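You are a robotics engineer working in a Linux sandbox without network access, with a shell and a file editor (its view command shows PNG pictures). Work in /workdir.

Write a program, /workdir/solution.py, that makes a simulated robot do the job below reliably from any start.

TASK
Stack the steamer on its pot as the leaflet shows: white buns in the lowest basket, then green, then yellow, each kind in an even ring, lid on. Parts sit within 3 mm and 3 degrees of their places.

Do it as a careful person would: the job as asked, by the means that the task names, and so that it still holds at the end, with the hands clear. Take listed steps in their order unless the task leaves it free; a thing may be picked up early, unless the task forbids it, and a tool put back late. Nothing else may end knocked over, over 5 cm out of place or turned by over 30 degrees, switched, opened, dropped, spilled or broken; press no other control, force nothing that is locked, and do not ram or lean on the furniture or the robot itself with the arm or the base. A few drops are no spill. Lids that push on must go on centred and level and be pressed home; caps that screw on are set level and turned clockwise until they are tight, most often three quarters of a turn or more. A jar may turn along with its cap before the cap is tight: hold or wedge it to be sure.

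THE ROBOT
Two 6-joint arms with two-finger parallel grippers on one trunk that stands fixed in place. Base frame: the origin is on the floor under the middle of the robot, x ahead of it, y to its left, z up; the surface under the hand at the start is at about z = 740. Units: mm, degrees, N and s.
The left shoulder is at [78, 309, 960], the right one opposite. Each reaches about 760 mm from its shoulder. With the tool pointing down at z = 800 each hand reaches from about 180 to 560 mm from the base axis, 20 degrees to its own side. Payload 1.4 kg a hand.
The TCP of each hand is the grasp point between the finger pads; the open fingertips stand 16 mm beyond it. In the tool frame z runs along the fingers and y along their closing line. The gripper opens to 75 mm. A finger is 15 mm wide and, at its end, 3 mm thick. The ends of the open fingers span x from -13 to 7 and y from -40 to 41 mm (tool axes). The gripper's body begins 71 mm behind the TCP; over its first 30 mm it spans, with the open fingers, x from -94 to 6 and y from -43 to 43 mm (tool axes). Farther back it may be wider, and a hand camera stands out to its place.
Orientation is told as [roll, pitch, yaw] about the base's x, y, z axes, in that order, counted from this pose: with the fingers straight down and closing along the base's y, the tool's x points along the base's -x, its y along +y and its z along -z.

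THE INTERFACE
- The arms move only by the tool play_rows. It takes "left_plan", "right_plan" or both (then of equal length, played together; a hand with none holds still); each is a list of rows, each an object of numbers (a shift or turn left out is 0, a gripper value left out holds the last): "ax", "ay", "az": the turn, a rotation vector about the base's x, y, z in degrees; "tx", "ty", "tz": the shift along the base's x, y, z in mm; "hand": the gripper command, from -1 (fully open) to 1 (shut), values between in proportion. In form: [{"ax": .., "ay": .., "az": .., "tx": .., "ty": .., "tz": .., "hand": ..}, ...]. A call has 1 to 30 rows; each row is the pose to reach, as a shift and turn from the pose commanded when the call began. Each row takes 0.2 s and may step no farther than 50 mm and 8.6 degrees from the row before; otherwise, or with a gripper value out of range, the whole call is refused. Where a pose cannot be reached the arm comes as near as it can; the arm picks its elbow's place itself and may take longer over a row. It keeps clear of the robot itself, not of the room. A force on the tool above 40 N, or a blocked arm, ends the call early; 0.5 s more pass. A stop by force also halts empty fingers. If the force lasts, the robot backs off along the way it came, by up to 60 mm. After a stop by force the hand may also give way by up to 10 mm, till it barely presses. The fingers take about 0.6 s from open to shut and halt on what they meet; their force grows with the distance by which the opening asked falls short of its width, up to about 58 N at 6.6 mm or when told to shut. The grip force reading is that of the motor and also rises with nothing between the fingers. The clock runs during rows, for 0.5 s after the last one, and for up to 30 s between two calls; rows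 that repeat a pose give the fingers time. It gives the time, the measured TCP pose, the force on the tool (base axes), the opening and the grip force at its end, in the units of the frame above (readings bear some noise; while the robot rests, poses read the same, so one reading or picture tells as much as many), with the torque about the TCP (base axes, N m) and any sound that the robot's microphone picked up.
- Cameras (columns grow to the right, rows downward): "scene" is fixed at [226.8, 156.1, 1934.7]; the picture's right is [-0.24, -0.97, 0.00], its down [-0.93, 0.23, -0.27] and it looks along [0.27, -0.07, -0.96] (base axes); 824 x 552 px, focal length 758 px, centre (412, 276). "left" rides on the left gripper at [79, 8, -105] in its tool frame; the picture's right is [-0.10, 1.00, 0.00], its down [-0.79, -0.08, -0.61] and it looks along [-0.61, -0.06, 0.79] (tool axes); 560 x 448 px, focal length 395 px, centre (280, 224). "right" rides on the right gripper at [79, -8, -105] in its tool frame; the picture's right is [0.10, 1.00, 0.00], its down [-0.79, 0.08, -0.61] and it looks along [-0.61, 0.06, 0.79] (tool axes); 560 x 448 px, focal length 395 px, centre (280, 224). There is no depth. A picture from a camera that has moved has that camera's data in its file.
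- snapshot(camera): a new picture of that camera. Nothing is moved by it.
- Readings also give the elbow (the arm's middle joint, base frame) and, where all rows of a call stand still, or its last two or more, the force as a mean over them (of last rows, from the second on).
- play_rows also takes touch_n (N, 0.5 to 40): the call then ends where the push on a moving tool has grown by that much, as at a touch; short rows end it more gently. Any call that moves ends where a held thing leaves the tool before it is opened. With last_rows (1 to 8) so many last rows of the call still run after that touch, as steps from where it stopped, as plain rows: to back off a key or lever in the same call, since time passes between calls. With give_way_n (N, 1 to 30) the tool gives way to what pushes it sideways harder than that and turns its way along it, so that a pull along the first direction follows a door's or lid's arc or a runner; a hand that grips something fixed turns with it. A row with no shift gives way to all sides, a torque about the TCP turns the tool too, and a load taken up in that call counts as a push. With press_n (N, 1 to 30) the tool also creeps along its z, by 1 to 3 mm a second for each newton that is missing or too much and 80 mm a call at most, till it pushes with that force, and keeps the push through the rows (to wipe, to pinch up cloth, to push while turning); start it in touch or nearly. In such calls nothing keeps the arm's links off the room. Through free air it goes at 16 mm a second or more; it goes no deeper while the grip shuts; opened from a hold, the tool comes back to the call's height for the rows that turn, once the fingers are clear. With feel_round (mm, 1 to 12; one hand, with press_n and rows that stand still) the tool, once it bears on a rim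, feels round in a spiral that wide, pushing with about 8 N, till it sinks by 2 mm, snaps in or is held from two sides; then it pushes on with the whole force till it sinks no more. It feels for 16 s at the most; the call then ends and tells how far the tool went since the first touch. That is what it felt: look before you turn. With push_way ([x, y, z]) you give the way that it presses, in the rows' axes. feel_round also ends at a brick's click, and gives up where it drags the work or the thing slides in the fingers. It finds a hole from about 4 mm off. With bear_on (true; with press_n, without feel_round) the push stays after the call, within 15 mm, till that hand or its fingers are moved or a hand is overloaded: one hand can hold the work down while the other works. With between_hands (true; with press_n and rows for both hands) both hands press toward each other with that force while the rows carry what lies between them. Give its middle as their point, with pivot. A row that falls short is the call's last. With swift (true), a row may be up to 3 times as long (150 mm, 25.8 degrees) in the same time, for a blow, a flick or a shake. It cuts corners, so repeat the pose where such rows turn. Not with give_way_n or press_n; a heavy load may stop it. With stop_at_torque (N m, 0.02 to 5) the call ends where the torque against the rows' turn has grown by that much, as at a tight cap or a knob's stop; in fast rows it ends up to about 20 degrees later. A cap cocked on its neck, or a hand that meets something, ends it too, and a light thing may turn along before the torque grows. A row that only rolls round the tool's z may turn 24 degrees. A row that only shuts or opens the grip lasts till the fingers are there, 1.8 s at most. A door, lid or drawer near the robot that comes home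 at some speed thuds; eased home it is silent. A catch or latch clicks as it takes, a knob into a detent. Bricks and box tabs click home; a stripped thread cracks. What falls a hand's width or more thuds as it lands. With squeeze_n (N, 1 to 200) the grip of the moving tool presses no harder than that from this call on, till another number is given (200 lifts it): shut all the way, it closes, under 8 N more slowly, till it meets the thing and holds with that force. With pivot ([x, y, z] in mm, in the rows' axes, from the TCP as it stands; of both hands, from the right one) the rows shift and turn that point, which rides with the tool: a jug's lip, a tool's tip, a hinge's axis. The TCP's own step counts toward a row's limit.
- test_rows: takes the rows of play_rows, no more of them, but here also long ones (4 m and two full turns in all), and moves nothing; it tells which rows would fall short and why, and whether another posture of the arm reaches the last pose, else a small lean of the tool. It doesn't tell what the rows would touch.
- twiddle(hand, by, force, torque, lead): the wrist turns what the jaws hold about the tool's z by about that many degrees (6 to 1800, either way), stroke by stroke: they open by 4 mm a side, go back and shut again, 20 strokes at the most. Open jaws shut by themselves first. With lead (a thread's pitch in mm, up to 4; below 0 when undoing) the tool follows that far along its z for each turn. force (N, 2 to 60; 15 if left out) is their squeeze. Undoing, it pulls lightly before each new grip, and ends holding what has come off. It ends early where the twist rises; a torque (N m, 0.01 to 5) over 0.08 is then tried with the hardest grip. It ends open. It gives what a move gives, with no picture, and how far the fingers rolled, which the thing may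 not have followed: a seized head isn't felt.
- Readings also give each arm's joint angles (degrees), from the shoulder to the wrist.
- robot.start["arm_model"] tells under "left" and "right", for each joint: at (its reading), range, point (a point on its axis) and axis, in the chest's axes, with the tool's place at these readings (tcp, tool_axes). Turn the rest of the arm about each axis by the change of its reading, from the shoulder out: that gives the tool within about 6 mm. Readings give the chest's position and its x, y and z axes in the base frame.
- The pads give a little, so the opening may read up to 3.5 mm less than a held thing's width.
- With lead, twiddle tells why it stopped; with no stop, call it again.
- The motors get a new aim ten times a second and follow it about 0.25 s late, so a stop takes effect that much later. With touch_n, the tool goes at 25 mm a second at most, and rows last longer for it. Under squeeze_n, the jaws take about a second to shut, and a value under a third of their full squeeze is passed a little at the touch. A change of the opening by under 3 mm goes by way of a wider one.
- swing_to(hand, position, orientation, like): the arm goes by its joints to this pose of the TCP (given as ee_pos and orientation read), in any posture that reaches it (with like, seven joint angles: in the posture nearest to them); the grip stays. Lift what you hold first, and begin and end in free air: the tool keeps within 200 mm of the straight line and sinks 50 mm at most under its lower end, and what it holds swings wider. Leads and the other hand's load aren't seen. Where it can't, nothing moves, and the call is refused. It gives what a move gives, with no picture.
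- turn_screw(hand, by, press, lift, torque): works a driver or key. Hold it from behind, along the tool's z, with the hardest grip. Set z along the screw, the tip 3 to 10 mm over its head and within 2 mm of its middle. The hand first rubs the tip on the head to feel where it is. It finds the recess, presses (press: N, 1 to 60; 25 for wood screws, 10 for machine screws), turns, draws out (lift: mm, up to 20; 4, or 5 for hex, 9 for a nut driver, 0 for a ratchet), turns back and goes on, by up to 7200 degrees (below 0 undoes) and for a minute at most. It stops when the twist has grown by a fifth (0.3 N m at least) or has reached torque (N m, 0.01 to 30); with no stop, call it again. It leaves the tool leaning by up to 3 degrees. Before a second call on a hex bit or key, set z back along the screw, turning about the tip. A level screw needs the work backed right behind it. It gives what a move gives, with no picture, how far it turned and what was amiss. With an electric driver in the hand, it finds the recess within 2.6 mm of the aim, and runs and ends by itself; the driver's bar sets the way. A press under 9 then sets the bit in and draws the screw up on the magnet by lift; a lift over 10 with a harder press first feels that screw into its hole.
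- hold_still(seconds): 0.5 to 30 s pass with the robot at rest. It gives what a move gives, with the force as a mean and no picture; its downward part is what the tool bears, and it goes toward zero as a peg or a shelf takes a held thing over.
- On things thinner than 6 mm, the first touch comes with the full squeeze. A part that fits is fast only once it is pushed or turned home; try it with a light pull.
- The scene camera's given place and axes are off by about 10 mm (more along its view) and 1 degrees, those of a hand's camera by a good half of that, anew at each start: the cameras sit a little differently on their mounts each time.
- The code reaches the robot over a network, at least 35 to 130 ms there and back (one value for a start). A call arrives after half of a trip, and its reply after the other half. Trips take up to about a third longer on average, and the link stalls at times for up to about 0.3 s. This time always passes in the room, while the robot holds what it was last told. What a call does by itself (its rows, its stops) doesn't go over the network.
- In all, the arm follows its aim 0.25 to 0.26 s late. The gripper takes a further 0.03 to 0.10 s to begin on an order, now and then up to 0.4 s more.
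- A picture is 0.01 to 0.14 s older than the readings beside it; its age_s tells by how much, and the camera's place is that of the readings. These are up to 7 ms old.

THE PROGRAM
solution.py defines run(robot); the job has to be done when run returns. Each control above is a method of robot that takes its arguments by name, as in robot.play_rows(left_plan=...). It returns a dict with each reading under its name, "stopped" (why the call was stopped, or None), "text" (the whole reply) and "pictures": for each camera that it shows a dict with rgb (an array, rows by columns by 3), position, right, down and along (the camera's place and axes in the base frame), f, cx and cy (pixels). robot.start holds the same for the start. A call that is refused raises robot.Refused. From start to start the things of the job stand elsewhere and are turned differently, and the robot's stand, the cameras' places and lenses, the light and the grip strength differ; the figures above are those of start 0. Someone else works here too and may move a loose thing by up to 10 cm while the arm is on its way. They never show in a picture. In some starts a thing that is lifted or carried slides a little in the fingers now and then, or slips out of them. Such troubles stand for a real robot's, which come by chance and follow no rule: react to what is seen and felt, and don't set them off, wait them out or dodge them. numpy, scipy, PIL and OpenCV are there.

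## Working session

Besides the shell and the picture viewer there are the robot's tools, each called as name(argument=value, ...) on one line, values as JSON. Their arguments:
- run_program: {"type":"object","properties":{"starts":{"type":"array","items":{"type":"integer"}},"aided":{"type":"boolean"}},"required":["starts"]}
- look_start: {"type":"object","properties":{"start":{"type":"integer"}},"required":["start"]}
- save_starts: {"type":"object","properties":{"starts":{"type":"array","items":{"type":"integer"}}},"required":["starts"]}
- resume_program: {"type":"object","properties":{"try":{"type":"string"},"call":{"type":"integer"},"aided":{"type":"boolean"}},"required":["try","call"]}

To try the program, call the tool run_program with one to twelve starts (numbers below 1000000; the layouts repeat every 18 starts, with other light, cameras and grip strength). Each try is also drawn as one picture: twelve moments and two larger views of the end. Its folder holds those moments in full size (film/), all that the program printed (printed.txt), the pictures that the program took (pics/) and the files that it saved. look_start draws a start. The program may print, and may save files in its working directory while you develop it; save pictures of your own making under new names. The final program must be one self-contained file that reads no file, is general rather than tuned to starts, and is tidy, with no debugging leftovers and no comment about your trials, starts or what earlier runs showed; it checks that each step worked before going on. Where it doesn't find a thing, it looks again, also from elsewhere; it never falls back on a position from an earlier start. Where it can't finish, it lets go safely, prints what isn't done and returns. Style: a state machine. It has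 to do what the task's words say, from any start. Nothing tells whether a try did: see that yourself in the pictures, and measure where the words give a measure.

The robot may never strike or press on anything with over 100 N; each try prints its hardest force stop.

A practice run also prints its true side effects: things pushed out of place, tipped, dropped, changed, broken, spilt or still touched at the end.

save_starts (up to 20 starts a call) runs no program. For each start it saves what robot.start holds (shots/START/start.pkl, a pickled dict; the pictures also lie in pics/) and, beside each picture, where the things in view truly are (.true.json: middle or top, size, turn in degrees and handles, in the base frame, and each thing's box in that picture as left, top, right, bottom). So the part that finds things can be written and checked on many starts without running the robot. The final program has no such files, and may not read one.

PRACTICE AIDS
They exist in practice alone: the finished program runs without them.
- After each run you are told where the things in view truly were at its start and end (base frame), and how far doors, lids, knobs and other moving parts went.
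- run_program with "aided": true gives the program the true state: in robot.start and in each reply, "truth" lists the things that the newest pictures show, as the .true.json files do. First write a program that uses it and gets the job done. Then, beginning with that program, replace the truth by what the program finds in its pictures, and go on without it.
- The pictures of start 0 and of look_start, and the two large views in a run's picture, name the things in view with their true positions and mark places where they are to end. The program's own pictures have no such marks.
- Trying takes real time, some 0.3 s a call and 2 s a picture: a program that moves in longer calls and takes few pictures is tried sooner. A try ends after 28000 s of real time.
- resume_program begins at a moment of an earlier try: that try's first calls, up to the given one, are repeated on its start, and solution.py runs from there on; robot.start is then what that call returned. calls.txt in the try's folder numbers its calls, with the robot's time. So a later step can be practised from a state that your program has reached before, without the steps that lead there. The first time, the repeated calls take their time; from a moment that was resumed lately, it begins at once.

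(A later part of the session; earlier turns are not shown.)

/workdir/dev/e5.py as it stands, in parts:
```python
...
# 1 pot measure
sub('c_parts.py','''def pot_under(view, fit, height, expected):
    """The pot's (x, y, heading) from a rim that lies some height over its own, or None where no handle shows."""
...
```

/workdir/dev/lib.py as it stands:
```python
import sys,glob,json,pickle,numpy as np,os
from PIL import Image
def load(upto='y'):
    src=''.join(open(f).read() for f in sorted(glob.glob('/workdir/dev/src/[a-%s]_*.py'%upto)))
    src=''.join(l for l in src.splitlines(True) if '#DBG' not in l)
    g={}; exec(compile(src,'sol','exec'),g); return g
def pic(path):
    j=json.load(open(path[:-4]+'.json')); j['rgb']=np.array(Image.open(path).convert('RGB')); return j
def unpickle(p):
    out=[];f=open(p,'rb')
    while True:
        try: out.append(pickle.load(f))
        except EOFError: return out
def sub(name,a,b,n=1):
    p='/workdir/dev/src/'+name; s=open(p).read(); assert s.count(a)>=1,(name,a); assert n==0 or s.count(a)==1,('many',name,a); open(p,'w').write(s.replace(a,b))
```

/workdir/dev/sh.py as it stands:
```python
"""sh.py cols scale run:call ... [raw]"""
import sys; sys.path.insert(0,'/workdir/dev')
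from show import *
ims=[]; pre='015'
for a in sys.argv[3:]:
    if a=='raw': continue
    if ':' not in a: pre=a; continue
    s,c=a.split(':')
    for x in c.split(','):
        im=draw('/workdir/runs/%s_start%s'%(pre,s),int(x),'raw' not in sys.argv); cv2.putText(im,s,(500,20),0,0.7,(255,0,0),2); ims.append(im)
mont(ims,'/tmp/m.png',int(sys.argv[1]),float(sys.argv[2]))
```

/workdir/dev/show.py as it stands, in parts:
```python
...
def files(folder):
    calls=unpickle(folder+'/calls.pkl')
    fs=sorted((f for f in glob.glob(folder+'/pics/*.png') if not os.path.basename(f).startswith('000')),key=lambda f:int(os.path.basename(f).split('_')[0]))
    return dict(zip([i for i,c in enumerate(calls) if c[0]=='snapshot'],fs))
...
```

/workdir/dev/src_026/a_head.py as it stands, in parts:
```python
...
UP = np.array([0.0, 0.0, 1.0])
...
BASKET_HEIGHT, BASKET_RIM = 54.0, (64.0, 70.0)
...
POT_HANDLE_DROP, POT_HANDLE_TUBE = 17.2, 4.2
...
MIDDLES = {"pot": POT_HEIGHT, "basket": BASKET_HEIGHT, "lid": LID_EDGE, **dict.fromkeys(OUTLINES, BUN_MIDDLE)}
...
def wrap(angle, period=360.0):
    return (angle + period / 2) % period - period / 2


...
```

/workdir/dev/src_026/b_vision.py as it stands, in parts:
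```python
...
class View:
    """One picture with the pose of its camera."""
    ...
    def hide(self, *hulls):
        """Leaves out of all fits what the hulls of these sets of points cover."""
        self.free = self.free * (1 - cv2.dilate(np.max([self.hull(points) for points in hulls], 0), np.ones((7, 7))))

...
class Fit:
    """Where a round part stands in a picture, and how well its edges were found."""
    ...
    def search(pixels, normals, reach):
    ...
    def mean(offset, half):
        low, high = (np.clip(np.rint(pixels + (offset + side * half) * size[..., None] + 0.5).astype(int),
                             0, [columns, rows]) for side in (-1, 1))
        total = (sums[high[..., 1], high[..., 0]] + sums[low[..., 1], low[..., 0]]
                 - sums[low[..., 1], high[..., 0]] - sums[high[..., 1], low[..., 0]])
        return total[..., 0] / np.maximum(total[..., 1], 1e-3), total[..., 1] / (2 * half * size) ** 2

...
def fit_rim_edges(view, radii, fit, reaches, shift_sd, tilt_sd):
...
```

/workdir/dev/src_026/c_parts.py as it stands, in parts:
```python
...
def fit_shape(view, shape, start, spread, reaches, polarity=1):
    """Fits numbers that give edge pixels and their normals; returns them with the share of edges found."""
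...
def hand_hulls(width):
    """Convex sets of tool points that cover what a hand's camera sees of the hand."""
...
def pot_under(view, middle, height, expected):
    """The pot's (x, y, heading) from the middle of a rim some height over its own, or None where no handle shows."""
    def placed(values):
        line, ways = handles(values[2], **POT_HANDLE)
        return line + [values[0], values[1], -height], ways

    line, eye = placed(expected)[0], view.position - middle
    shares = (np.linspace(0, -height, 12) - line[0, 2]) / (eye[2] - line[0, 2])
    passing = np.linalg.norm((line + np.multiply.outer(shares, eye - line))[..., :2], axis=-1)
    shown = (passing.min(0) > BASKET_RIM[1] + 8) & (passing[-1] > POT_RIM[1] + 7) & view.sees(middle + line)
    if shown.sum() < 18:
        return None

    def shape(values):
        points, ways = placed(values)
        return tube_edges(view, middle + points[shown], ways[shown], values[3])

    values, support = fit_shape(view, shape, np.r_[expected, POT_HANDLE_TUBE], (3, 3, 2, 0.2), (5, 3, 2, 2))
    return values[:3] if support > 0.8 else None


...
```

```bash
cd /workdir; python3 dev/sh.py 3 0.8 026 195:1204,1208,1213 190:$(grep -m1 "does not show in" runs/026_start190/debug.txt | tr -d '[' | cut -d' ' -f1) 191:$(grep -m1 "does not show in" runs/026_start191/debug.txt | tr -d '[' | cut -d' ' -f1) 191:193 2>&1 | tail -2
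```

```text
                       ~~~~~~~~~~~~~~~~~~~~~~~~~~~~~~~~~~~~~~~~~~~~~~~~~~~~^^^^^^
KeyError: 1204
```

```bash
cd /workdir; cat > dev/bunbias.py <<'EOF'
import sys,glob,re,numpy as np
np.set_printoptions(precision=2,suppress=True,linewidth=200)
for pre in sys.argv[1:]:
    E={}
    for f in glob.glob('/workdir/runs/%s_*/debug.txt'%pre):
        last=None
        for l in open(f):
            if '    truth (' in l: last=l
            m=re.search('CHECK (white|green|yellow)',l)
            if m and last:
                T=eval('['+last.split('truth')[1].strip().replace(') (','),(')+']'); b=[t for t in T if t[0]=='b']
                if not b: continue
                b=max(b,key=lambda t:t[1][2])
                for t in T:
                    if t[0]==m[1][0]:
                        d=np.array(t[1][:2])-b[1][:2]; n=4 if t[0]=='y' else 5
                        E.setdefault((t[0],int(round(np.degrees(np.arctan2(d[1],d[0]))/360*n))%n),[]).append(np.array(t[2])-b[2])
    print(pre)
    for k in sorted(E): e=np.array(E[k]); e=e[abs(e).max(1)<5]; print('  ',k,len(e),e.mean(0),e.std(0))
EOF
python3 dev/bunbias.py 025 026
```

```text
025
   ('g', 0) 18 [ 0.19 -0.11  0.19] [0.5  0.68 0.24]
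   ('g', 1) 51 [ 0.08 -0.07  0.24] [0.61 0.41 0.29]
   ('g', 2) 79 [0.12 0.24 0.01] [0.45 0.47 0.17]
   ('g', 3) 63 [0.13 0.28 0.14] [0.49 0.45 0.29]
   ('g', 4) 33 [-0.28 -0.17  0.16] [0.62 0.51 0.16]
   ('w', 0) 20 [ 0.11 -0.14  0.21] [0.3  0.52 0.29]
   ('w', 1) 51 [0.38 0.1  0.18] [0.52 0.36 0.15]
   ('w', 2) 77 [ 0.07  0.33 -0.06] [0.45 0.45 0.24]
   ('w', 3) 62 [-0.33  0.29  0.19] [0.5  0.57 0.22]
   ('w', 4) 32 [-0.2  -0.27  0.18] [0.49 0.56 0.17]
   ('y', 0) 16 [-0.   -0.52  0.12] [0.46 0.78 0.13]
   ('y', 1) 38 [-0.1  -0.5   0.15] [0.56 0.38 0.23]
   ('y', 2) 38 [-0.08 -0.18  0.  ] [0.3  0.51 0.32]
   ('y', 3) 34 [-0.37  0.19  0.14] [0.69 0.52 0.25]
026
   ('g', 0) 259 [ 0.35 -0.35  0.42] [0.47 0.47 0.27]
   ('g', 1) 312 [ 0.27 -0.15  0.32] [0.53 0.41 0.28]
   ('g', 2) 386 [0.21 0.05 0.28] [0.43 0.56 0.23]
   ('g', 3) 345 [ 0.36 -0.02  0.17] [0.6  0.53 0.3 ]
   ('g', 4) 281 [ 0.03 -0.19  0.43] [0.5  0.37 0.31]
   ('w', 0) 76 [ 0.08 -0.27  0.54] [0.42 0.62 0.35]
   ('w', 1) 118 [ 0.62 -0.23  0.33] [0.75 0.42 0.26]
   ('w', 2) 141 [0.27 0.24 0.18] [0.69 0.54 0.31]
   ('w', 3) 128 [0.11 0.07 0.23] [0.8  0.57 0.25]
   ('w', 4) 95 [-0.23 -0.06  0.51] [0.51 0.43 0.38]
   ('y', 0) 30 [-0.31 -0.7   0.67] [0.31 0.55 0.45]
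   ('y', 1) 42 [ 0.03 -0.5   0.12] [0.6  0.41 0.4 ]
   ('y', 2) 35 [-0.36  0.32  0.04] [0.53 0.46 0.17]
   ('y', 3) 45 [-0.51 -0.26  0.34] [0.71 0.47 0.45]
```

```bash
cd /workdir/dev; cat > e17.py <<'EOF'
from lib import sub
sub('c_parts.py','''    values, support = fit_shape(view, shape, np.r_[expected, POT_HANDLE_TUBE], (3, 3, 2, 0.2), (5, 3, 2, 2))
    return values[:3] if support > 0.8 else None
''','''    for x, y in sorted(product((-5, -2.5, 0, 2.5, 5), repeat=2), key=np.linalg.norm):
        start = np.r_[expected + [x, y, 0], POT_HANDLE_TUBE]
        values, support = fit_shape(view, shape, start, (3, 3, 2, 0.2), (5, 3, 2, 2))
        if support > 0.8:
            return values[:3]
    return None
''')
EOF
python3 e17.py; cat > t99.py <<'EOF'
import sys; sys.path.insert(0,'/workdir/dev')
from show import *
import re,time
np.set_printoptions(precision=2,suppress=True,linewidth=200)
rng=np.random.default_rng(0); A=[]
for s in sys.argv[1:]:
    F='/workdir/runs/026_start'+s; C=unpickle(F+'/calls.pkl'); fs=files(F); VS={v['call']:v for v in unpickle(F+'/views.pkl')}; pots=[]; pot=None
    for n,k,o in C:
        for t in o.get('truth') or []:
            if t['name']=='steamer pot': pot=t
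        pots.append(pot)
    L=[l for l in open(F+'/debug.txt') if '  pot ' in l and 'expected' in l]; out=[]; none=0
    for l in L[::4]+L[-1:]:
        m=re.search(r'^\D*(\d+).*?  pot (basket|lid) (\d) expected \[(.*?)\]',l); i=int(m[1]); lv=int(m[3]); ex=np.array(m[4].split(),float); V=VS[i]
        v=View(pic(fs[i]),V['grey']); v.position,v.axes=V['position'],V['axes']; v.hide(*[V['pose'][0]+h@V['pose'][1].T for h in hand_hulls(V['width'])])
        th=max((t for t in V['things'] if t[0]==m[2]),key=lambda t:t[1][2])
        fit=fit_rim_edges(v,BASKET_RIM,Fit(th[1],UP),(4,3,2,2),20,0.01); h=lv*47+MIDDLES[m[2]]-7
        T=[t for t in C[i][2].get('truth') or [] if t['name'].startswith('bamboo') and abs(t['centre'][2]-(835,882,929,975)[lv])<2.1]
        if not T: continue
        tr=np.r_[np.array(pots[i]['centre'][:2])-T[0]['centre'][:2],wrap(pots[i]['yaw']+90,180)]
        for e in (ex,np.r_[tr[:2]+rng.uniform(-4,4,2),ex[2]]):
            f=pot_under(v,fit.origin,h,e) if fit.support>0.7 else None
            if f is None: none+=1
            else: out.append(f-tr); A.append(np.r_[lv,f-tr])
    out=np.array(out); print(s,len(out),'none',none,out.mean(0),out.std(0),abs(out).max(0))
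A=np.array(A)
for lv in range(4):
    B=A[A[:,0]==lv,1:]
    if len(B): print(lv,len(B),B.mean(0),B.std(0))
EOF
time (python3 t99.py 184 185 187 188 189 190 > /tmp/a.txt 2>&1 & python3 t99.py 191 192 193 194 195 214 > /tmp/b.txt 2>&1; wait); cat /tmp/a.txt /tmp/b.txt | head -30
```

```text
184 26 none 0 [-0.09 -0.79  0.16] [0.31 0.4  0.25] [0.64 1.5  0.67]
185 22 none 0 [-0.4   0.   -1.25] [0.31 0.47 0.25] [1.14 0.76 1.68]
187 34 none 4 [ 0.38 -0.69 -0.32] [0.3  0.31 0.22] [0.88 1.17 1.02]
188 33 none 3 [-0.22 -0.6  -1.74] [0.39 0.92 0.54] [0.82 2.57 2.73]
189 25 none 1 [-0.03  0.01 -1.12] [0.14 0.38 0.22] [0.28 0.75 1.61]
190 16 none 0 [ 0.01 -0.12 -0.5 ] [0.25 0.27 0.21] [0.36 0.68 0.79]
0 45 [-0.01 -0.08 -0.67] [0.25 0.42 0.58]
1 76 [ 0.02 -0.47 -0.64] [0.41 0.54 0.62]
2 26 [-0.3  -0.45 -1.07] [0.4  0.57 0.74]
3 9 [ 0.13 -1.57 -2.33] [0.48 0.84 0.45]
191 28 none 0 [-0.11 -0.05 -0.2 ] [0.29 0.35 0.25] [0.68 0.79 0.55]
192 24 none 0 [-0.33 -0.25 -0.07] [0.31 0.38 0.16] [0.73 0.94 0.43]
193 42 none 0 [-0.24  0.16 -0.59] [0.27 0.39 0.36] [0.75 0.96 1.29]
194 37 none 3 [ 0.01  0.14 -0.16] [0.51 0.4  0.42] [1.05 1.07 0.83]
195 20 none 0 [-0.54 -0.27 -0.65] [0.42 0.43 0.2 ] [1.1  1.07 0.9 ]
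214 35 none 3 [-0.04 -0.39  0.48] [0.23 0.32 0.25] [0.63 0.97 0.95]
0 38 [-0.29 -0.01 -0.02] [0.43 0.38 0.45]
1 126 [-0.09 -0.03 -0.21] [0.34 0.43 0.52]
2 22 [-0.49 -0.46 -0.32] [0.33 0.4  0.22]
real	0m9.427s
user	0m14.851s
sys	0m0.464s
```

```bash
cd /workdir; wc -l dev/src/*; cat dev/src/h_job.py
```

```text
   110 dev/src/a_head.py
   427 dev/src/b_vision.py
   229 dev/src/c_parts.py
   168 dev/src/d_arm.py
   275 dev/src/e_hand.py
   423 dev/src/f_world.py
   248 dev/src/g_plan.py
   644 dev/src/h_job.py
    53 dev/src/z_dev.py
  2577 total


# ---------------------------------------------------------------- the job

SURVEY = ((-22, 210, 1000, -3), (-22, 370, 990, 22), (24, 300, 1000, 10), (24, 380, 990, 27), PARKING)
REACH, STRETCHED_ELBOW = 760.0, 26.0
# A place is first held to the narrower tolerance, and to the wider one after some tries.
BUN_TOLERANCE, CENTRE_TOLERANCE, PUSH_TOLERANCE, YAW_TOLERANCE = (1.9, 2.5), (1.5, 2.4), (1.7, 2.3), (1.4, 2.4)
MOST_SETBACKS, MOST_DEAD_ENDS, MOST_TAKES, MOST_RECENTRINGS = 25, 4, 75, 5


def widened(tolerance, retries):
    return np.interp(retries, (0, 3), tolerance)


class Goal:
    """Where a part is to go: a place that follows the stack, or a fixed one on the table."""

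    def __init__(self, kind, offset, base=None, yaw=None):
        self.kind, self.offset, self.base, self.turned = kind, np.array(offset, float), base, yaw

    @property
    def middle(self):
        return self.offset if self.base is None else self.base.middle + about(2, self.base.yaw) @ self.offset

    @property
    def yaw(self):
        return None if self.turned is None else self.base.yaw + self.turned


class Job:
    """The state machine. Each state is a method that returns the next one."""

    def __init__(self, robot):
        self.world, self.refusal = World(), robot.Refused
        self.hands = {name: Hand(robot, name, self.world.belief) for name in HANDS}
        for name, other in (HANDS, HANDS[::-1]):
            self.hands[name].make_room_for(self.hands[other])
        self.hand = self.hands["left"]
        self.thing = self.goal = self.grip = self.yaw = self.last_view = self.lost_at = self.last_trouble = None
        self.setbacks = self.dead_ends = self.takes = self.seat_retries = self.recentrings = 0
        self.sought, self.replaced, self.least_clearance = [], [], 0.0
        self.inspected, self.stack_sighted, self.stack_lost = False, False, False
        # Makes up for a part's last miss, as (x, y, heading) in the frame of the stack's top part.
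        self.aim_off = np.zeros(3)

    def run(self):
        state = self.survey
        while state:
            dbg('STATE', state.__name__)  #DBG
            try:
                state = state()
            except (Trouble, self.refusal, ValueError, cv2.error) as trouble:
                dbg('TROUBLE', trouble, '' if isinstance(trouble, Trouble) else __import__('traceback').format_exc())  #DBG
                self.setbacks, self.last_trouble = self.setbacks + 1, trouble
                state = self.recover if self.setbacks <= MOST_SETBACKS + 3 else self.give_up

    # -- moving and looking

    def use(self, name):
        """Makes a hand the working one, with the other out of its way."""
        if self.hand.name != name:
            self.park()
            self.hand = self.hands[name]

    def park(self):
        self.travel(self.hand.parking)

    def try_travel(self, options):
        """Moves to the first of some readings to which there is a clear way; returns whether there is one."""
        for angles in options:
            path = route(self.world, self.hand, angles)
            if path is not None:
                if not self.hand.follow(path):
                    self.hand.back_off(path)
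                    raise Trouble("the arm was stopped on its way")
                return True
        return False

    def travel(self, *options):
        if not self.try_travel(options):
            raise Trouble("no clear way for the arm")

    def travel_to(self, position, axes):
        self.travel(self.hand.model.solve(position, axes)[0])

    def view(self):
        """A picture of the working hand, in which what it holds is measured and masked."""
        view = self.last_view = self.hand.view()
        dbg_view(self, view)  #DBG
        if self.hand.hold:
            if not self.hand.holds():
                raise Trouble("the part slipped out")
            self.hand.see_hold(view)
        return view

    def look(self, wide=False, inside=False, lost=()):
        """Takes a picture with the working hand; returns the things that it shows."""
        hand, world, view = self.hand, self.world, self.view()
        seen = world.see(hand, view, wide, lost)
        if inside and 0 < world.layers <= len(LAYERS) and world.top in seen:
            seen += world.see_inside(hand, view, LAYERS[world.layers - 1][0], lost)
        dbg_seen(self, view, seen)  #DBG
        return seen

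    def look_at(self, point, *stance, **options):
        self.travel(*viewpoints(self.world, self.hand, point, *stance))
        return self.look(**options)

    def look_at_stack(self, part, distance, slant, **options):
        """Looks at a part of the stack so that the pot's near handle shows beside it."""
        way = heading(wrap(self.world.top.yaw, 180))
        handle = part.middle * [1, 1, 0] - 95 * way + (TABLE_Z + POT_HEIGHT - POT_HANDLE_DROP) * UP
        return self.look_at((2 * part.middle + handle) / 3, distance, slant, way, handle, **options)

    def lower(self, position, axes, stages, **tolerances):
        """Comes down in stages, correcting the way at each, and settles; returns how far off the tool is."""
        for height in stages:
            if not self.hand.slide(position + height * UP, axes) or self.hand.lag() > 16:
                return self.hand.pose[0] - position
        return self.hand.settle(position, axes, **tolerances)

    def between_fingers(self, bun):
        """Where a bun stands that the open fingers have come down round."""
        view = self.view()
        fit = track_bun(view, bun.kind, bun.middle, bun.axis)
        shift = (fit.origin - bun.middle) * [1, 1, 0]
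        dbg('  between', (fit.origin - bun.middle).round(1), round(fit.support, 2), round(fit.seen, 2), has_colour(view, bun.kind, fit, True))  #DBG
        if fit.support < 0.6 or fit.seen < 0.35 or not has_colour(view, bun.kind, fit, True):
            return bun.middle
        return bun.middle + shift * 8 / max(np.linalg.norm(shift), 8)

    def placing(self, shift, tilt=np.eye(3)):
        """The tool's pose at which the held part is at its goal, but for a shift and a tilt about its base."""
        hold, goal = self.hand.hold, self.goal
        yaw = self.yaw if goal.yaw is None else self.yaw + wrap(goal.yaw - self.yaw, 180) + self.aim_off[2]
        shift = shift + (height_of_middle(hold.kind, hold.tip) - MIDDLES[hold.kind]) * UP
        if goal.base:
            shift = shift + about(2, goal.base.yaw) @ np.r_[self.aim_off[:2], 0]
        axes = tilt @ about(2, yaw) @ hold.axes.T
        if hold.kind in ("white", "green"):
            # A round bun creeps a little toward the fingertips as it is let go.
            shift = shift + 0.55 * unit(axes[:, 0] * [1, 1, 0])
        return goal.middle + shift + MIDDLES[hold.kind] * (tilt @ UP - UP) - axes @ hold.middle, axes

    # -- what is to be done next

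    def slots(self, share=0.5):
        """The places of the top basket's buns, that share of the way from its own frame to the pot's."""
        top = self.world.top
        kind, count, radius = LAYERS[self.world.layers - 1]
        x, y, turned = share * self.world.pot_in_top
        far = turned - 180 * round(top.yaw / 180)
        return [Goal(kind, radius * heading(far + 360 * k / count) + [x, y, BUN_MIDDLE - BASKET_DEPTH], top)
                for k in range(count)]

    def next_goal(self):
        """The first place that is not filled yet and the things that may fill it."""
        world = self.world
        if world.layers:
            slots = self.slots()
            buns = world.of_kind(slots[0].kind)
            ends = np.array([[slot.middle for slot in self.slots(share)] for share in (0, 1)])
            misses = np.reshape([bun.apart(ends).max(0) for bun in buns], (-1, len(slots)))
            retries = [sum(np.linalg.norm(slot.offset - offset) < 9 for offset in self.replaced) for slot in slots]
            filling = misses < widened(BUN_TOLERANCE, retries)
            filling[[bun.doubted or bun.tipped for bun in buns]] = False
            astray = [bun for bun, fills in zip(buns, filling) if not fills.any()]
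            inside = [bun for bun in astray if world.in_stack(bun.middle)]
            empty = [slot for slot, filled in zip(slots, filling.T) if not filled.any()]
            if inside and empty:
                return min(empty, key=lambda slot: inside[0].apart(slot.middle)), inside[:1]
            if empty:
                shoulder = self.hands["left"].kinematics.base
                return min(empty, key=lambda slot: np.linalg.norm(slot.middle - shoulder)), astray
        kind = "basket" if world.layers < len(LAYERS) else "lid"
        offset = np.r_[np.clip(world.pot_in_top[:2], -0.8, 0.8), MIDDLES[kind] - FOOT]
        goal = Goal(kind, offset, world.top, 0.75 * world.pot_in_top[2])
        return goal, [thing for thing in world.of_kind(kind) if world.in_stack(thing.middle)] or world.of_kind(kind)

    def free_places(self, kind, near, without=None):
        """Places on the table or a tray with room for a part, the best for the left hand first."""
        world, radius = self.world, 17 if kind in OUTLINES else BASKET_RIM[1]
        spots = world.CELLS[::4, ::4].reshape(-1, 3)
        reach = np.linalg.norm((spots - self.hands["left"].kinematics.base)[:, :2], axis=1)
        room = np.min([other.apart(spots) - (17 if other.kind in OUTLINES else 110 if other is world.top else 72)
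                       for other in world.things if other is not without], axis=0) - radius
        cost = abs(reach - 430) / 50 + np.linalg.norm(spots - near, axis=1) / 300 - np.minimum(room, 65) / 20
        cost += np.maximum(PLATE_FRONT + 100 + radius - spots[:, 0], 0) / 20
        places, free = [], (room > 12) & (world.by_leaflet(spots + [radius + 20, 0, 0]) == 0)
        for spot in spots[free][np.argsort(cost[free])][:500]:
            if len(places) < 14 and all(np.hypot(*(spot - other)[:2]) > 30 for other in places):
                if world.bare(spot, radius):
                    places.append(np.r_[spot[:2], world.surface(spot)[0] + MIDDLES[kind]])
        return places

    def nearest_hands(self, thing):
        return sorted(self.hands.values(), key=lambda hand: thing.apart(hand.kinematics.base))

    def direct(self, thing, goal, least):
        """The left hand, a grip with which it can bring a thing to its goal, and that goal."""
        grip = Grips(self.world, self.hands["left"], thing, thing.middle, thing.axis, least).best(goal.middle, goal.yaw)
        return grip and ("left", grip, goal)

    def relay(self, thing, goal, least):
        """A hand, a grip and a free place from where the left hand can take the thing on."""
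        takers = [Grips(self.world, hand, thing, thing.middle, thing.axis, least) for hand in self.nearest_hands(thing)]
        for place, grips in product(self.free_places(thing.kind, thing.middle, thing), takers):
            grip = grips.best(place)
            if grip and Grips(self.world, self.hands["left"], thing, place, UP, least).best(goal.middle, goal.yaw):
                return grips.hand.name, grip, Goal(thing.kind, place)
        return None

    def righting(self, thing, least):
        """A hand, a grip and a free place to set a bun down at, turned as far toward upright as the hand can."""
        places = self.free_places(thing.kind, thing.middle, thing)[:3]
        for amount in [*np.arange(min(np.degrees(np.arccos(thing.axis[2])), 96), 29, -8), 0]:
            line = turn(amount * unit(np.cross(UP, thing.axis) + 1e-9)) @ UP
            takers = [Grips(self.world, hand, thing, thing.middle, line, least) for hand in self.nearest_hands(thing)]
            for place, grips in product(places, takers):
                grip = grips.best(place)
                if grip:
                    return grips.hand.name, grip, Goal(thing.kind, place)
        return None

    # -- states

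    def survey(self):
        """Looks over the table with both hands."""
        world, views = self.world, []
        for name in reversed(HANDS):
            self.hand = self.hands[name]
            self.park()
        for name, side in zip(HANDS, (-1, 1)):
            self.use(name)
            for swing, *rest in SURVEY if name == "left" else SURVEY[::-1]:
                self.travel(self.hand.posture(side * swing, *rest))
                view = self.hand.view(calibrating=True)
                dbg_view(self, view)  #DBG
                seen = world.see(self.hand, view, wide=True)
                dbg_seen(self, view, seen)  #DBG
                views.append((self.hand, self.hand.angles, view))
        for hand, angles, view in views:
            view.position, view.axes = hand.camera(angles)
        world.map_surfaces([view for _, _, view in views])
        for thing in world.things:
            thing.doubted = thing.kind in OUTLINES and thing.sightings < 2
            if thing.kind != "pot":
                thing.stands_at(*world.surface(thing.middle))
        dbg_world(self)  #DBG
        return self.choose

    def measure_pot(self):
        """Takes the pot's place and the line of its handles from near by."""
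        self.use("left")
        pot = self.world.of_kind("pot")[0]
        pot.plain_headings = 0
        for slant, enough in ((28, 2), (36, 2), (20, 2), (44, 1)):
            self.look_at(pot.middle - 45 * heading(wrap(pot.yaw, 180)), 240, slant, wide=slant == 20)
            if pot.plain_headings >= enough:
                self.world.top = pot
                dbg_hook(self)  #DBG
                return self.choose
        self.world.forget(pot)
        raise Trouble("the pot and its handles do not show")

    def choose(self):
        """Picks the next part, the hand and the grip."""
        world, left = self.world, self.hands["left"]
        if self.setbacks > MOST_SETBACKS or self.dead_ends > MOST_DEAD_ENDS or self.takes > MOST_TAKES:
            return self.give_up
        if self.stack_lost:
            return self.find_stack
        if self.lost_at is not None or set(world.missing()) - set(self.sought):
            return self.search
        if world.top is None and world.of_kind("pot"):
            return self.measure_pot
        if world.top and world.top.kind == "lid":
            return self.finish
        goal, things = self.next_goal() if world.top else (None, [])
        things.sort(key=lambda thing: thing.apart(left.kinematics.base) * (-1 if thing.kind in OUTLINES else 1))
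        for self.thing in things:
            if self.thing.doubted and not world.in_stack(self.thing.middle):
                return self.examine
        sound = [thing for thing in things if not (thing.doubted or thing.tipped)]
        for least in CLEARANCES:
            options = chain(((thing, self.direct(thing, goal, least)) for thing in sound),
< truncated lines 299-372 >
... not get to the part")
        if stretched:
            # While its fingers move, a stretched arm trembles free of its friction and drifts toward its command.
            hand.slide(thing.middle + offset - 1.5 * UP, axes, outright=True)
            dbg_pose(self, 'outright', hand.angles[2].round(1))  #DBG
        # A hard squeeze would pop a bun out from between the very tips.
        at_tips = kind in OUTLINES and ((WAISTS[kind] - BUN_MIDDLE) * UP - offset) @ axes[:, 2] > 12
        hand.grip(0, squeeze_n=SQUEEZE[kind] * (0.6 if at_tips else 1))
        hand.take_hold(thing, upright)
        dbg_pose(self, 'gripped')  #DBG
        world.forget(thing)
        position, axes = hand.pose
        hand.slide(position + rise_at(world, kind, middle) * UP, axes)
        self.stack_sighted = False
        if not hand.holds():
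            raise Trouble("the part is not in the hand")
        if kind in RIMS:
            self.view()
        return self.sight_stack if kind in RIMS and self.goal.base else self.carry

    def examine(self):
        """Looks at a doubted bun from two sides, to tell whether it is there and how it lies."""
        world, thing, views = self.world, self.thing, []
        self.use("left" if thing.apart(self.hands["left"].kinematics.base) < 560 else self.nearest_hands(thing)[0].name)
        self.hand.grip(75)
        outward = bearing(thing.middle - self.hand.kinematics.base)
        for side, distance, slant in ((-60, 210, 45), (60, 210, 45), (0, 210, 45), (0, 300, 20)):
            if (len(views) < 2 and self.try_travel(viewpoints(world, self.hand, thing.middle, distance, slant,
                                                              heading(outward + side)))
                    and thing in self.look(lost=[thing.kind])):
                views.append(self.last_view)
        if not views:
            world.forget(thing)
            raise Trouble("a bun was not where it had been seen")
        z, spread = world.surface(thing.middle)
        thing.axis, thing.doubted = bun_axis(views, thing.kind, thing.middle, z), False
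        world.belief.loosen(thing.indices[:3], 4.0)
        thing.stands_at(z, spread)
        return self.choose

    def over_goal(self):
        """Settles how the held part is to be turned; returns the tool's pose above its place."""
        self.yaw = plan_set_down(self.world, self.hand, self.goal.middle, self.goal.yaw)
        if self.yaw is None:
            raise Trouble("the part cannot be set down as it is held")
        return self.placing(rise_at(self.world, self.goal.kind, self.goal.middle) * UP)

    def sight_stack(self):
        """Looks past the held part at the top of the stack, from near its place or else from farther off."""
        for up in (0, 100):
            if (self.try_travel(peeps(self.world, self.hand, self.last_view, *self.over_goal(), up))
                    and self.world.top in self.look(wide=up > 0, inside=up > 0)):
                self.stack_sighted = True
                return self.carry
        self.stack_lost = True
        raise Trouble("the stack is not in its place")

    def find_stack(self):
        """Looks for the top of the stack with an empty hand."""
        top = self.world.top
        self.use("left")
        self.hand.grip(75)
        for distance, slant in ((260, 15), (340, 25), (400, 35)):
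            if top in self.look_at(top.middle, distance, slant, wide=True, inside=True):
                self.stack_lost = False
                return self.choose
        raise Trouble("the stack does not show")

    def carry(self):
        """Brings the held part over its place and looks at both."""
        goal = self.goal
        self.travel_to(*self.over_goal())
        seen = self.look()
        if goal.base and not (goal.base in seen or self.stack_sighted):
            return self.sight_stack
        return self.seat if goal.base and goal.kind in RIMS else self.set_down

    def set_down(self):
        """Lowers the held part till it nearly stands."""
        hold, goal = self.hand.hold, self.goal
        rise = rise_at(self.world, goal.kind, goal.middle)
        error = self.lower(*self.placing(1.0 * UP), (rise / 2, 8), point=hold.middle, across=0.6, up=0.9, tries=10)
        dbg_pose(self, 'set down', error.round(1))  #DBG
        if error[2] < (12 if hold.held_up else 4):
            return self.release
        if goal.base:
            self.stack_lost = True
        else:
            hold.held_up = True
            self.world.blocked.append(goal.middle)
        self.hand.slide(*self.placing(rise * UP))
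        raise Trouble("the part does not get down to its place")

    def seat(self):
        """Dips one side of a part's foot into the rim below, moves it home and levels it."""
        hand, hold = self.hand, self.hand.hold
        # Moves across the arm's reach keep their height best.
        away = unit((self.goal.middle - self.placing(0)[0]) * [1, 1, 0] if hold.kind == "basket"
                    else np.cross(self.goal.middle - hand.kinematics.base, UP))

        def dipped(tilt, forward, gap):
            lift = BASKET_RIM[1] * np.sin(np.radians(tilt)) + gap
            return self.placing(forward * away + lift * UP, turn(tilt * np.cross(UP, away)))

        for beyond in (0.0, 1.5, 3.0):
            position, foot = self.placing(0)[0], hold.middle - MIDDLES[hold.kind] * hold.axes[:, 2]
            hand.settle(*dipped(6, -3.5, FOOT + 2), point=foot, across=0.7, up=1.5, tries=4)
            dbg_pose(self, 'above seat')  #DBG
            # The joints' friction carries the foot on as the levelling begins.
            for stage in ((6, -3.5, 0), (6, beyond - 0.8, 0), (3, beyond - 1.5, 0)):
                hand.slide(*dipped(*stage))
            for _ in range(3):
                hand.slide(*dipped(0, beyond, -1.5))
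                high = hand.pose[0][2] - position[2]
                if high < 1.5 or hand.lag() > 7:
                    break
            dbg_pose(self, 'pressed', (hand.pose[0] - position).round(1))  #DBG
            if high < 2.5:
                error = hand.settle(*self.placing(2 * UP), point=foot, across=0.45, up=1.2, tries=5)
                dbg_pose(self, 'seated', error.round(1))  #DBG
                return self.release
            hand.slide(*dipped(0, 0, FOOT + 10))
            self.view()
        raise Trouble("the part does not sink into the rim")

    def release(self):
        """Opens the fingers a little and draws them up."""
        hand, world, goal, hold = self.hand, self.world, self.goal, self.hand.hold
        position, axes = hand.pose
        hand.grip(OPEN_TO_LEAVE[goal.kind])
        dbg_pose(self, 'released')  #DBG
        hand.hold = None
        self.thing = world.add(goal.kind, position + axes @ hold.middle)
        self.thing.suppose(position + axes @ hold.middle, bearing(axes @ hold.axes[:, 0]))
        self.thing.doubted = hold.doubted
        if goal.kind in OUTLINES or not goal.base:
            self.thing.stands_at(*world.surface(goal.middle))
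        hand.slide(position + 12 * UP, axes, 6)
        hand.slide(position + rise_at(world, goal.kind, goal.middle) * UP, axes)
        if goal.base is None:
            return self.choose
        return self.check_buns if goal.kind in OUTLINES else self.check_seat

    def check_buns(self):
        """Looks into the top basket till every bun in it has shown, and whether the basket has been pushed."""
        world, top = self.world, self.world.top
        self.hand.grip(75)
        buns = {bun for bun in world.of_kind(self.goal.kind) if world.in_stack(bun.middle)}
        for bun in buns:
            world.belief.loosen(bun.indices[:2], 1.0)
        seen, pot_shown = self.look_at_stack(top, 245, 15, inside=True), False
        if top in seen:
            world.pot_in_top, pot_shown = world.see_pot(self.last_view, top)
        for distance, slant in ((280, 6), (260, 26)):
            if buns - set(seen):
                seen += self.look_at(top.middle - 30 * UP, distance, slant, wide=slant < 10, inside=True)
        dbg('CHECK', self.goal.kind, [(t.middle - min((s.middle for s in self.slots()), key=t.apart)).round(1).tolist() for t in seen if t.kind == self.goal.kind and world.in_stack(t.middle)])  #DBG
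        if buns - set(seen):
            world.forget(*buns - set(seen))
            raise Trouble("a bun does not show in the basket")
        dbg_push(self)  #DBG
        pushed = pot_shown and np.hypot(*world.pot_in_top[:2]) > widened(PUSH_TOLERANCE, self.recentrings)
        return self.recentre if pushed and self.recentrings < MOST_RECENTRINGS else self.choose

    def recentre(self):
        """Takes the top basket lightly by its wall and draws it back over the pot's middle."""
        hand, world, top = self.hand, self.world, self.world.top
        self.recentrings += 1
        shift = about(2, top.yaw) @ (world.pot_in_top * [1, 1, 0])
        grips = Grips(world, hand, top, top.middle, UP, CLEARANCES[0])
        grips.merit += 8 * abs(grips.axes[..., 1] @ unit(shift))
        grip = grips.best(top.middle, top.yaw)
        if not grip:
            return self.choose
        offset, axes, _ = grip
        dbg('PINCH', shift.round(1), tool_text(axes), offset.round(1))  #DBG
        hand.grip(OPEN_TO_TAKE["basket"])
        self.travel_to(top.middle + offset + 46 * UP, axes)
        if top not in self.look(inside=True):
            raise Trouble("the basket does not show under the hand")
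        position = top.middle + offset + 6 * UP
        if abs(self.lower(position, axes, (20, 8), across=1.0, up=1.5)).max() > 3.2:
            raise Trouble("the hand does not get to the basket")
        hand.grip(0, squeeze_n=LIGHT_SQUEEZE)
        dbg_pose(self, 'pinched', (hand.pose[0] - position).round(1))  #DBG
        position[2] = hand.pose[0][2]
        hand.settle(position + shift, hand.pose[1], across=0.5, up=2.0, tries=5)
        dbg_pose(self, 'drawn', (hand.pose[0] - position).round(1))  #DBG
        hand.grip(OPEN_TO_LEAVE["basket"])
        hand.slide(position + shift + 40 * UP, axes)
        for thing in [*world.on_top(), top]:
            thing.middle = thing.middle + shift
        world.belief.loosen(top.indices[:2], 1.0)
        return self.check_buns

    def check_seat(self):
        """Looks whether the part just put on the stack lies level, and centred on the pot and in line with it."""
        world, thing, goal = self.world, self.thing, self.goal
        self.hand.grip(75)
        pot = None
        for distance, slant in ((245, 15), (280, 12), (320, 14)):
            if thing in self.look_at_stack(thing, distance, slant, wide=distance > 300):
                pot, shown = world.see_pot(self.last_view, thing)
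                if shown and thing.plain_headings:
                    break
        dbg('CHECK', goal.kind, thing.plain_headings, (thing.middle - goal.middle).round(1), 'pot', pot is not None and pot.round(1), pot is not None and shown, thing.axis.round(3))  #DBG
        if (pot is None or not thing.plain_headings or thing.axis[2] < 1
                or abs(thing.middle[2] - goal.middle[2]) > 2.5 or thing.apart(goal.middle) > 5):
            raise Trouble("the part does not sit in the rim")
        if (abs(pot[2]) > widened(YAW_TOLERANCE, self.seat_retries)
                or np.hypot(*pot[:2]) > widened(CENTRE_TOLERANCE, self.seat_retries)):
            self.aim_off = np.clip(self.aim_off + 0.6 * pot @ about(2, world.top.yaw - thing.yaw), -1.5, 1.5)
            self.seat_retries += 1
            raise Trouble("the part does not sit true on the stack")
        self.replaced, self.seat_retries, self.recentrings = [], 0, 0
        world.pile_on(thing, pot)
        return self.choose

    def search(self):
        """Looks for missing parts: in the stack, and then over the table, from where one was lost."""
        world = self.world
        spots = world.CELLS[::10, ::10].reshape(-1, 3)
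        away = np.stack([np.linalg.norm((spots - self.hands[name].kinematics.base)[:, :2], axis=1) for name in HANDS])
        left_over = (away.min(0) < REACH) & (spots[:, 0] > 170) & (abs(spots[:, 1]) < ROOM_SIDE)
        if world.layers:
            self.use("left")
            self.hand.grip(75)
            lost = [self.goal.kind, *world.missing()]
            self.look_at(world.top.middle - 30 * UP, 260, 15, wide=True, inside=True, lost=lost)
        near = self.hand.pose[0] if self.lost_at is None else self.lost_at
        while world.missing() and left_over.any():
            other_hand = away[HANDS.index(self.hand.name)] > 600
            index = np.argmin(np.linalg.norm(spots - near, axis=1) + 150 * other_hand + 9999 * ~left_over)
            self.use(HANDS[np.argmin(away[:, index])] if other_hand[index] else self.hand.name)
            self.hand.grip(75)
            if self.try_travel(viewpoints(world, self.hand, spots[index], 340, 15)):
                self.look(wide=any(kind in RIMS for kind in world.missing()), lost=world.missing())
                left_over &= ~world.shows(self.last_view, spots)
            left_over &= np.linalg.norm(spots - spots[index], axis=1) > 60
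        self.sought, self.lost_at = world.missing(), None
        return self.choose

    def recover(self):
        """Lifts the hand clear after a setback and has it put aside what it still holds."""
        hand, world = self.hand, self.world
        position, axes = hand.pose
        hand.slide(position + 15 * UP, axes)
        dbg_after(self)  #DBG
        if hand.hold and not hand.holds():
            hand.hold, self.lost_at = None, position
        if not hand.hold:
            return self.choose
        for place in self.free_places(hand.hold.kind, position):
            if plan_set_down(world, hand, place, None) is not None:
                self.goal = Goal(hand.hold.kind, place)
                return self.carry
        return self.give_up

    def give_up(self):
        """Lets go of what is held on whatever lies under it, and tells what is left to do."""
        hand, world = self.hand, self.world
        with suppress(Trouble, self.refusal):
            position, axes = hand.pose
            if hand.hold:
                lowest = (position + hand.hold.points() @ axes.T)[:, 2].min()
                hand.slide(position + (TABLE_Z - lowest) * UP, axes, 5, touch_n=8)
                hand.grip(OPEN_TO_TAKE[hand.hold.kind])
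                hand.hold = None
                hand.slide(hand.pose[0] + 50 * UP, axes)
            self.park()
        steps = [step for kind, _, _ in LAYERS for step in (f"the basket for the {kind} buns", f"the {kind} buns")]
        done = max(2 * world.layers - 1, 0)
        print(f"Not done: {', '.join(steps[done:] + ['the lid'])}. Last trouble: {self.last_trouble}.")
        return None

    def finish(self):
        self.park()
        print("The steamer is stacked and filled.")
        return None


def run(robot):
    robot = dbg_robot(robot)  #DBG
    Job(robot).run()
```

```bash
cd /workdir; sed -n 295,378p dev/src/h_job.py
```

```text
                    return self._chosen(thing, *plan)
        world.forget(*things)
        self.sought, self.dead_ends = [], self.dead_ends + 1
        raise Trouble("the next part is not found or cannot be gripped")

    def _chosen(self, thing, name, grip, goal):
        self.use(name)
        if goal.kind in OUTLINES and goal.base and thing.apart(goal.middle) < 5:
            # The arm errs in part as it did the last time at that place.
            again = self.goal.base and np.linalg.norm(goal.offset - self.goal.offset) < 9
            miss = (thing.middle - goal.middle) @ about(2, goal.base.yaw) * [1, 1, 0]
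            self.aim_off = np.clip(self.aim_off - 0.4 * miss, -1.5, 1.5) if again else np.zeros(3)
            self.replaced.append(goal.offset)
        elif goal.kind in OUTLINES or goal.kind != (self.goal and self.goal.kind):
            self.aim_off = np.zeros(3)
        self.thing, self.grip, self.goal = thing, grip, goal
        self.takes, self.inspected = self.takes + 1, False
        thing.failed_grips.append(grip[1])
        dbg('CHOSEN', name, thing.kind, thing.middle.round(1), 'tool', tool_text(grip[1]), 'in tool', (-grip[0] @ grip[1]).round(1), 'goal', goal.middle.round(1), goal.yaw)  #DBG
        return self.approach

    def approach(self):
        """Brings the open hand over the chosen part and looks whether the grip still suits."""
        hand, world, thing, (offset, axes, _) = self.hand, self.world, self.thing, self.grip
        kind, planned, planned_yaw = thing.kind, thing.middle, thing.yaw
        rise = rise_at(world, kind, planned) + (0 if kind in OUTLINES else 20)
        hand.grip(opening_at(world, kind, planned))
        self.travel_to(planned + offset + rise * UP, axes)
        if thing not in self.look(inside=world.in_stack(planned)) and not self.inspected:
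            return self.inspect
        body = hand.body(hand.model.solve(thing.middle + offset, axes)[0], hand.width)
        if (world.clearance(*body, thing, berth=berth_at(world, planned)) < self.least_clearance
                or thing.apart(planned) > 6 or (kind in RIMS and abs(wrap(thing.yaw - planned_yaw, 180)) > 3)):
            thing.failed_grips.clear()
            return self.choose
        return self.take

    def inspect(self):
        """Looks from farther off for a part that did not show from just above it."""
        world, thing, expected = self.world, self.thing, self.thing.middle
        self.hand.grip(75)
        options = dict(wide=thing.kind in RIMS, inside=world.in_stack(expected), lost=[thing.kind])
        if not any(thing in self.look_at(expected, *stance, **options) for stance in ((280, 25), (330, 42))):
            world.forget(thing)
            self.lost_at = expected
            raise Trouble("the part was not where it had been seen")
        if thing.apart(expected) > 6 or thing.doubted:
            thing.failed_grips.clear()
            return self.choose
        self.inspected = True
        return self.approach

    def take(self):
        """Lowers the fingers round the part, grips it and lifts it."""
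        hand, world, thing, (offset, axes, upright) = self.hand, self.world, self.thing, self.grip
        kind, middle, tolerances = thing.kind, thing.middle, dict(across=1.0, up=1.5, tries=8)
        error = self.lower(middle + offset, axes, ((hand.pose[0] - middle - offset)[2] / 2, 8), **tolerances)
        dbg_pose(self, 'before grip', error.round(1))  #DBG
        stretched = kind in OUTLINES and hand.angles[2] < STRETCHED_ELBOW
        leeway = 7.0 if stretched else 3.2
        if kind in OUTLINES and (self.inspected or axes[2, 2] > -0.7) and abs(error).max() < leeway:
            thing.middle = self.between_fingers(thing)
            if thing.apart(middle) > 1.5:
                error = hand.settle(thing.middle + offset, axes, **tolerances)
                dbg_pose(self, 'before grip again', error.round(1))  #DBG
        if abs(error).max() > leeway:
            raise Trouble("the hand does not get to the part")
        if stretched:
            # While its fingers move, a stretched arm trembles free of its friction and drifts toward its command.
            hand.slide(thing.middle + offset - 1.5 * UP, axes, outright=True)
            dbg_pose(self, 'outright', hand.angles[2].round(1))  #DBG
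        # A hard squeeze would pop a bun out from between the very tips.
        at_tips = kind in OUTLINES and ((WAISTS[kind] - BUN_MIDDLE) * UP - offset) @ axes[:, 2] > 12
        hand.grip(0, squeeze_n=SQUEEZE[kind] * (0.6 if at_tips else 1))
        hand.take_hold(thing, upright)
        dbg_pose(self, 'gripped')  #DBG
        world.forget(thing)
        position, axes = hand.pose
        hand.slide(position + rise_at(world, kind, middle) * UP, axes)
        self.stack_sighted = False
        if not hand.holds():
            raise Trouble("the part is not in the hand")
        if kind in RIMS:
            self.view()
```

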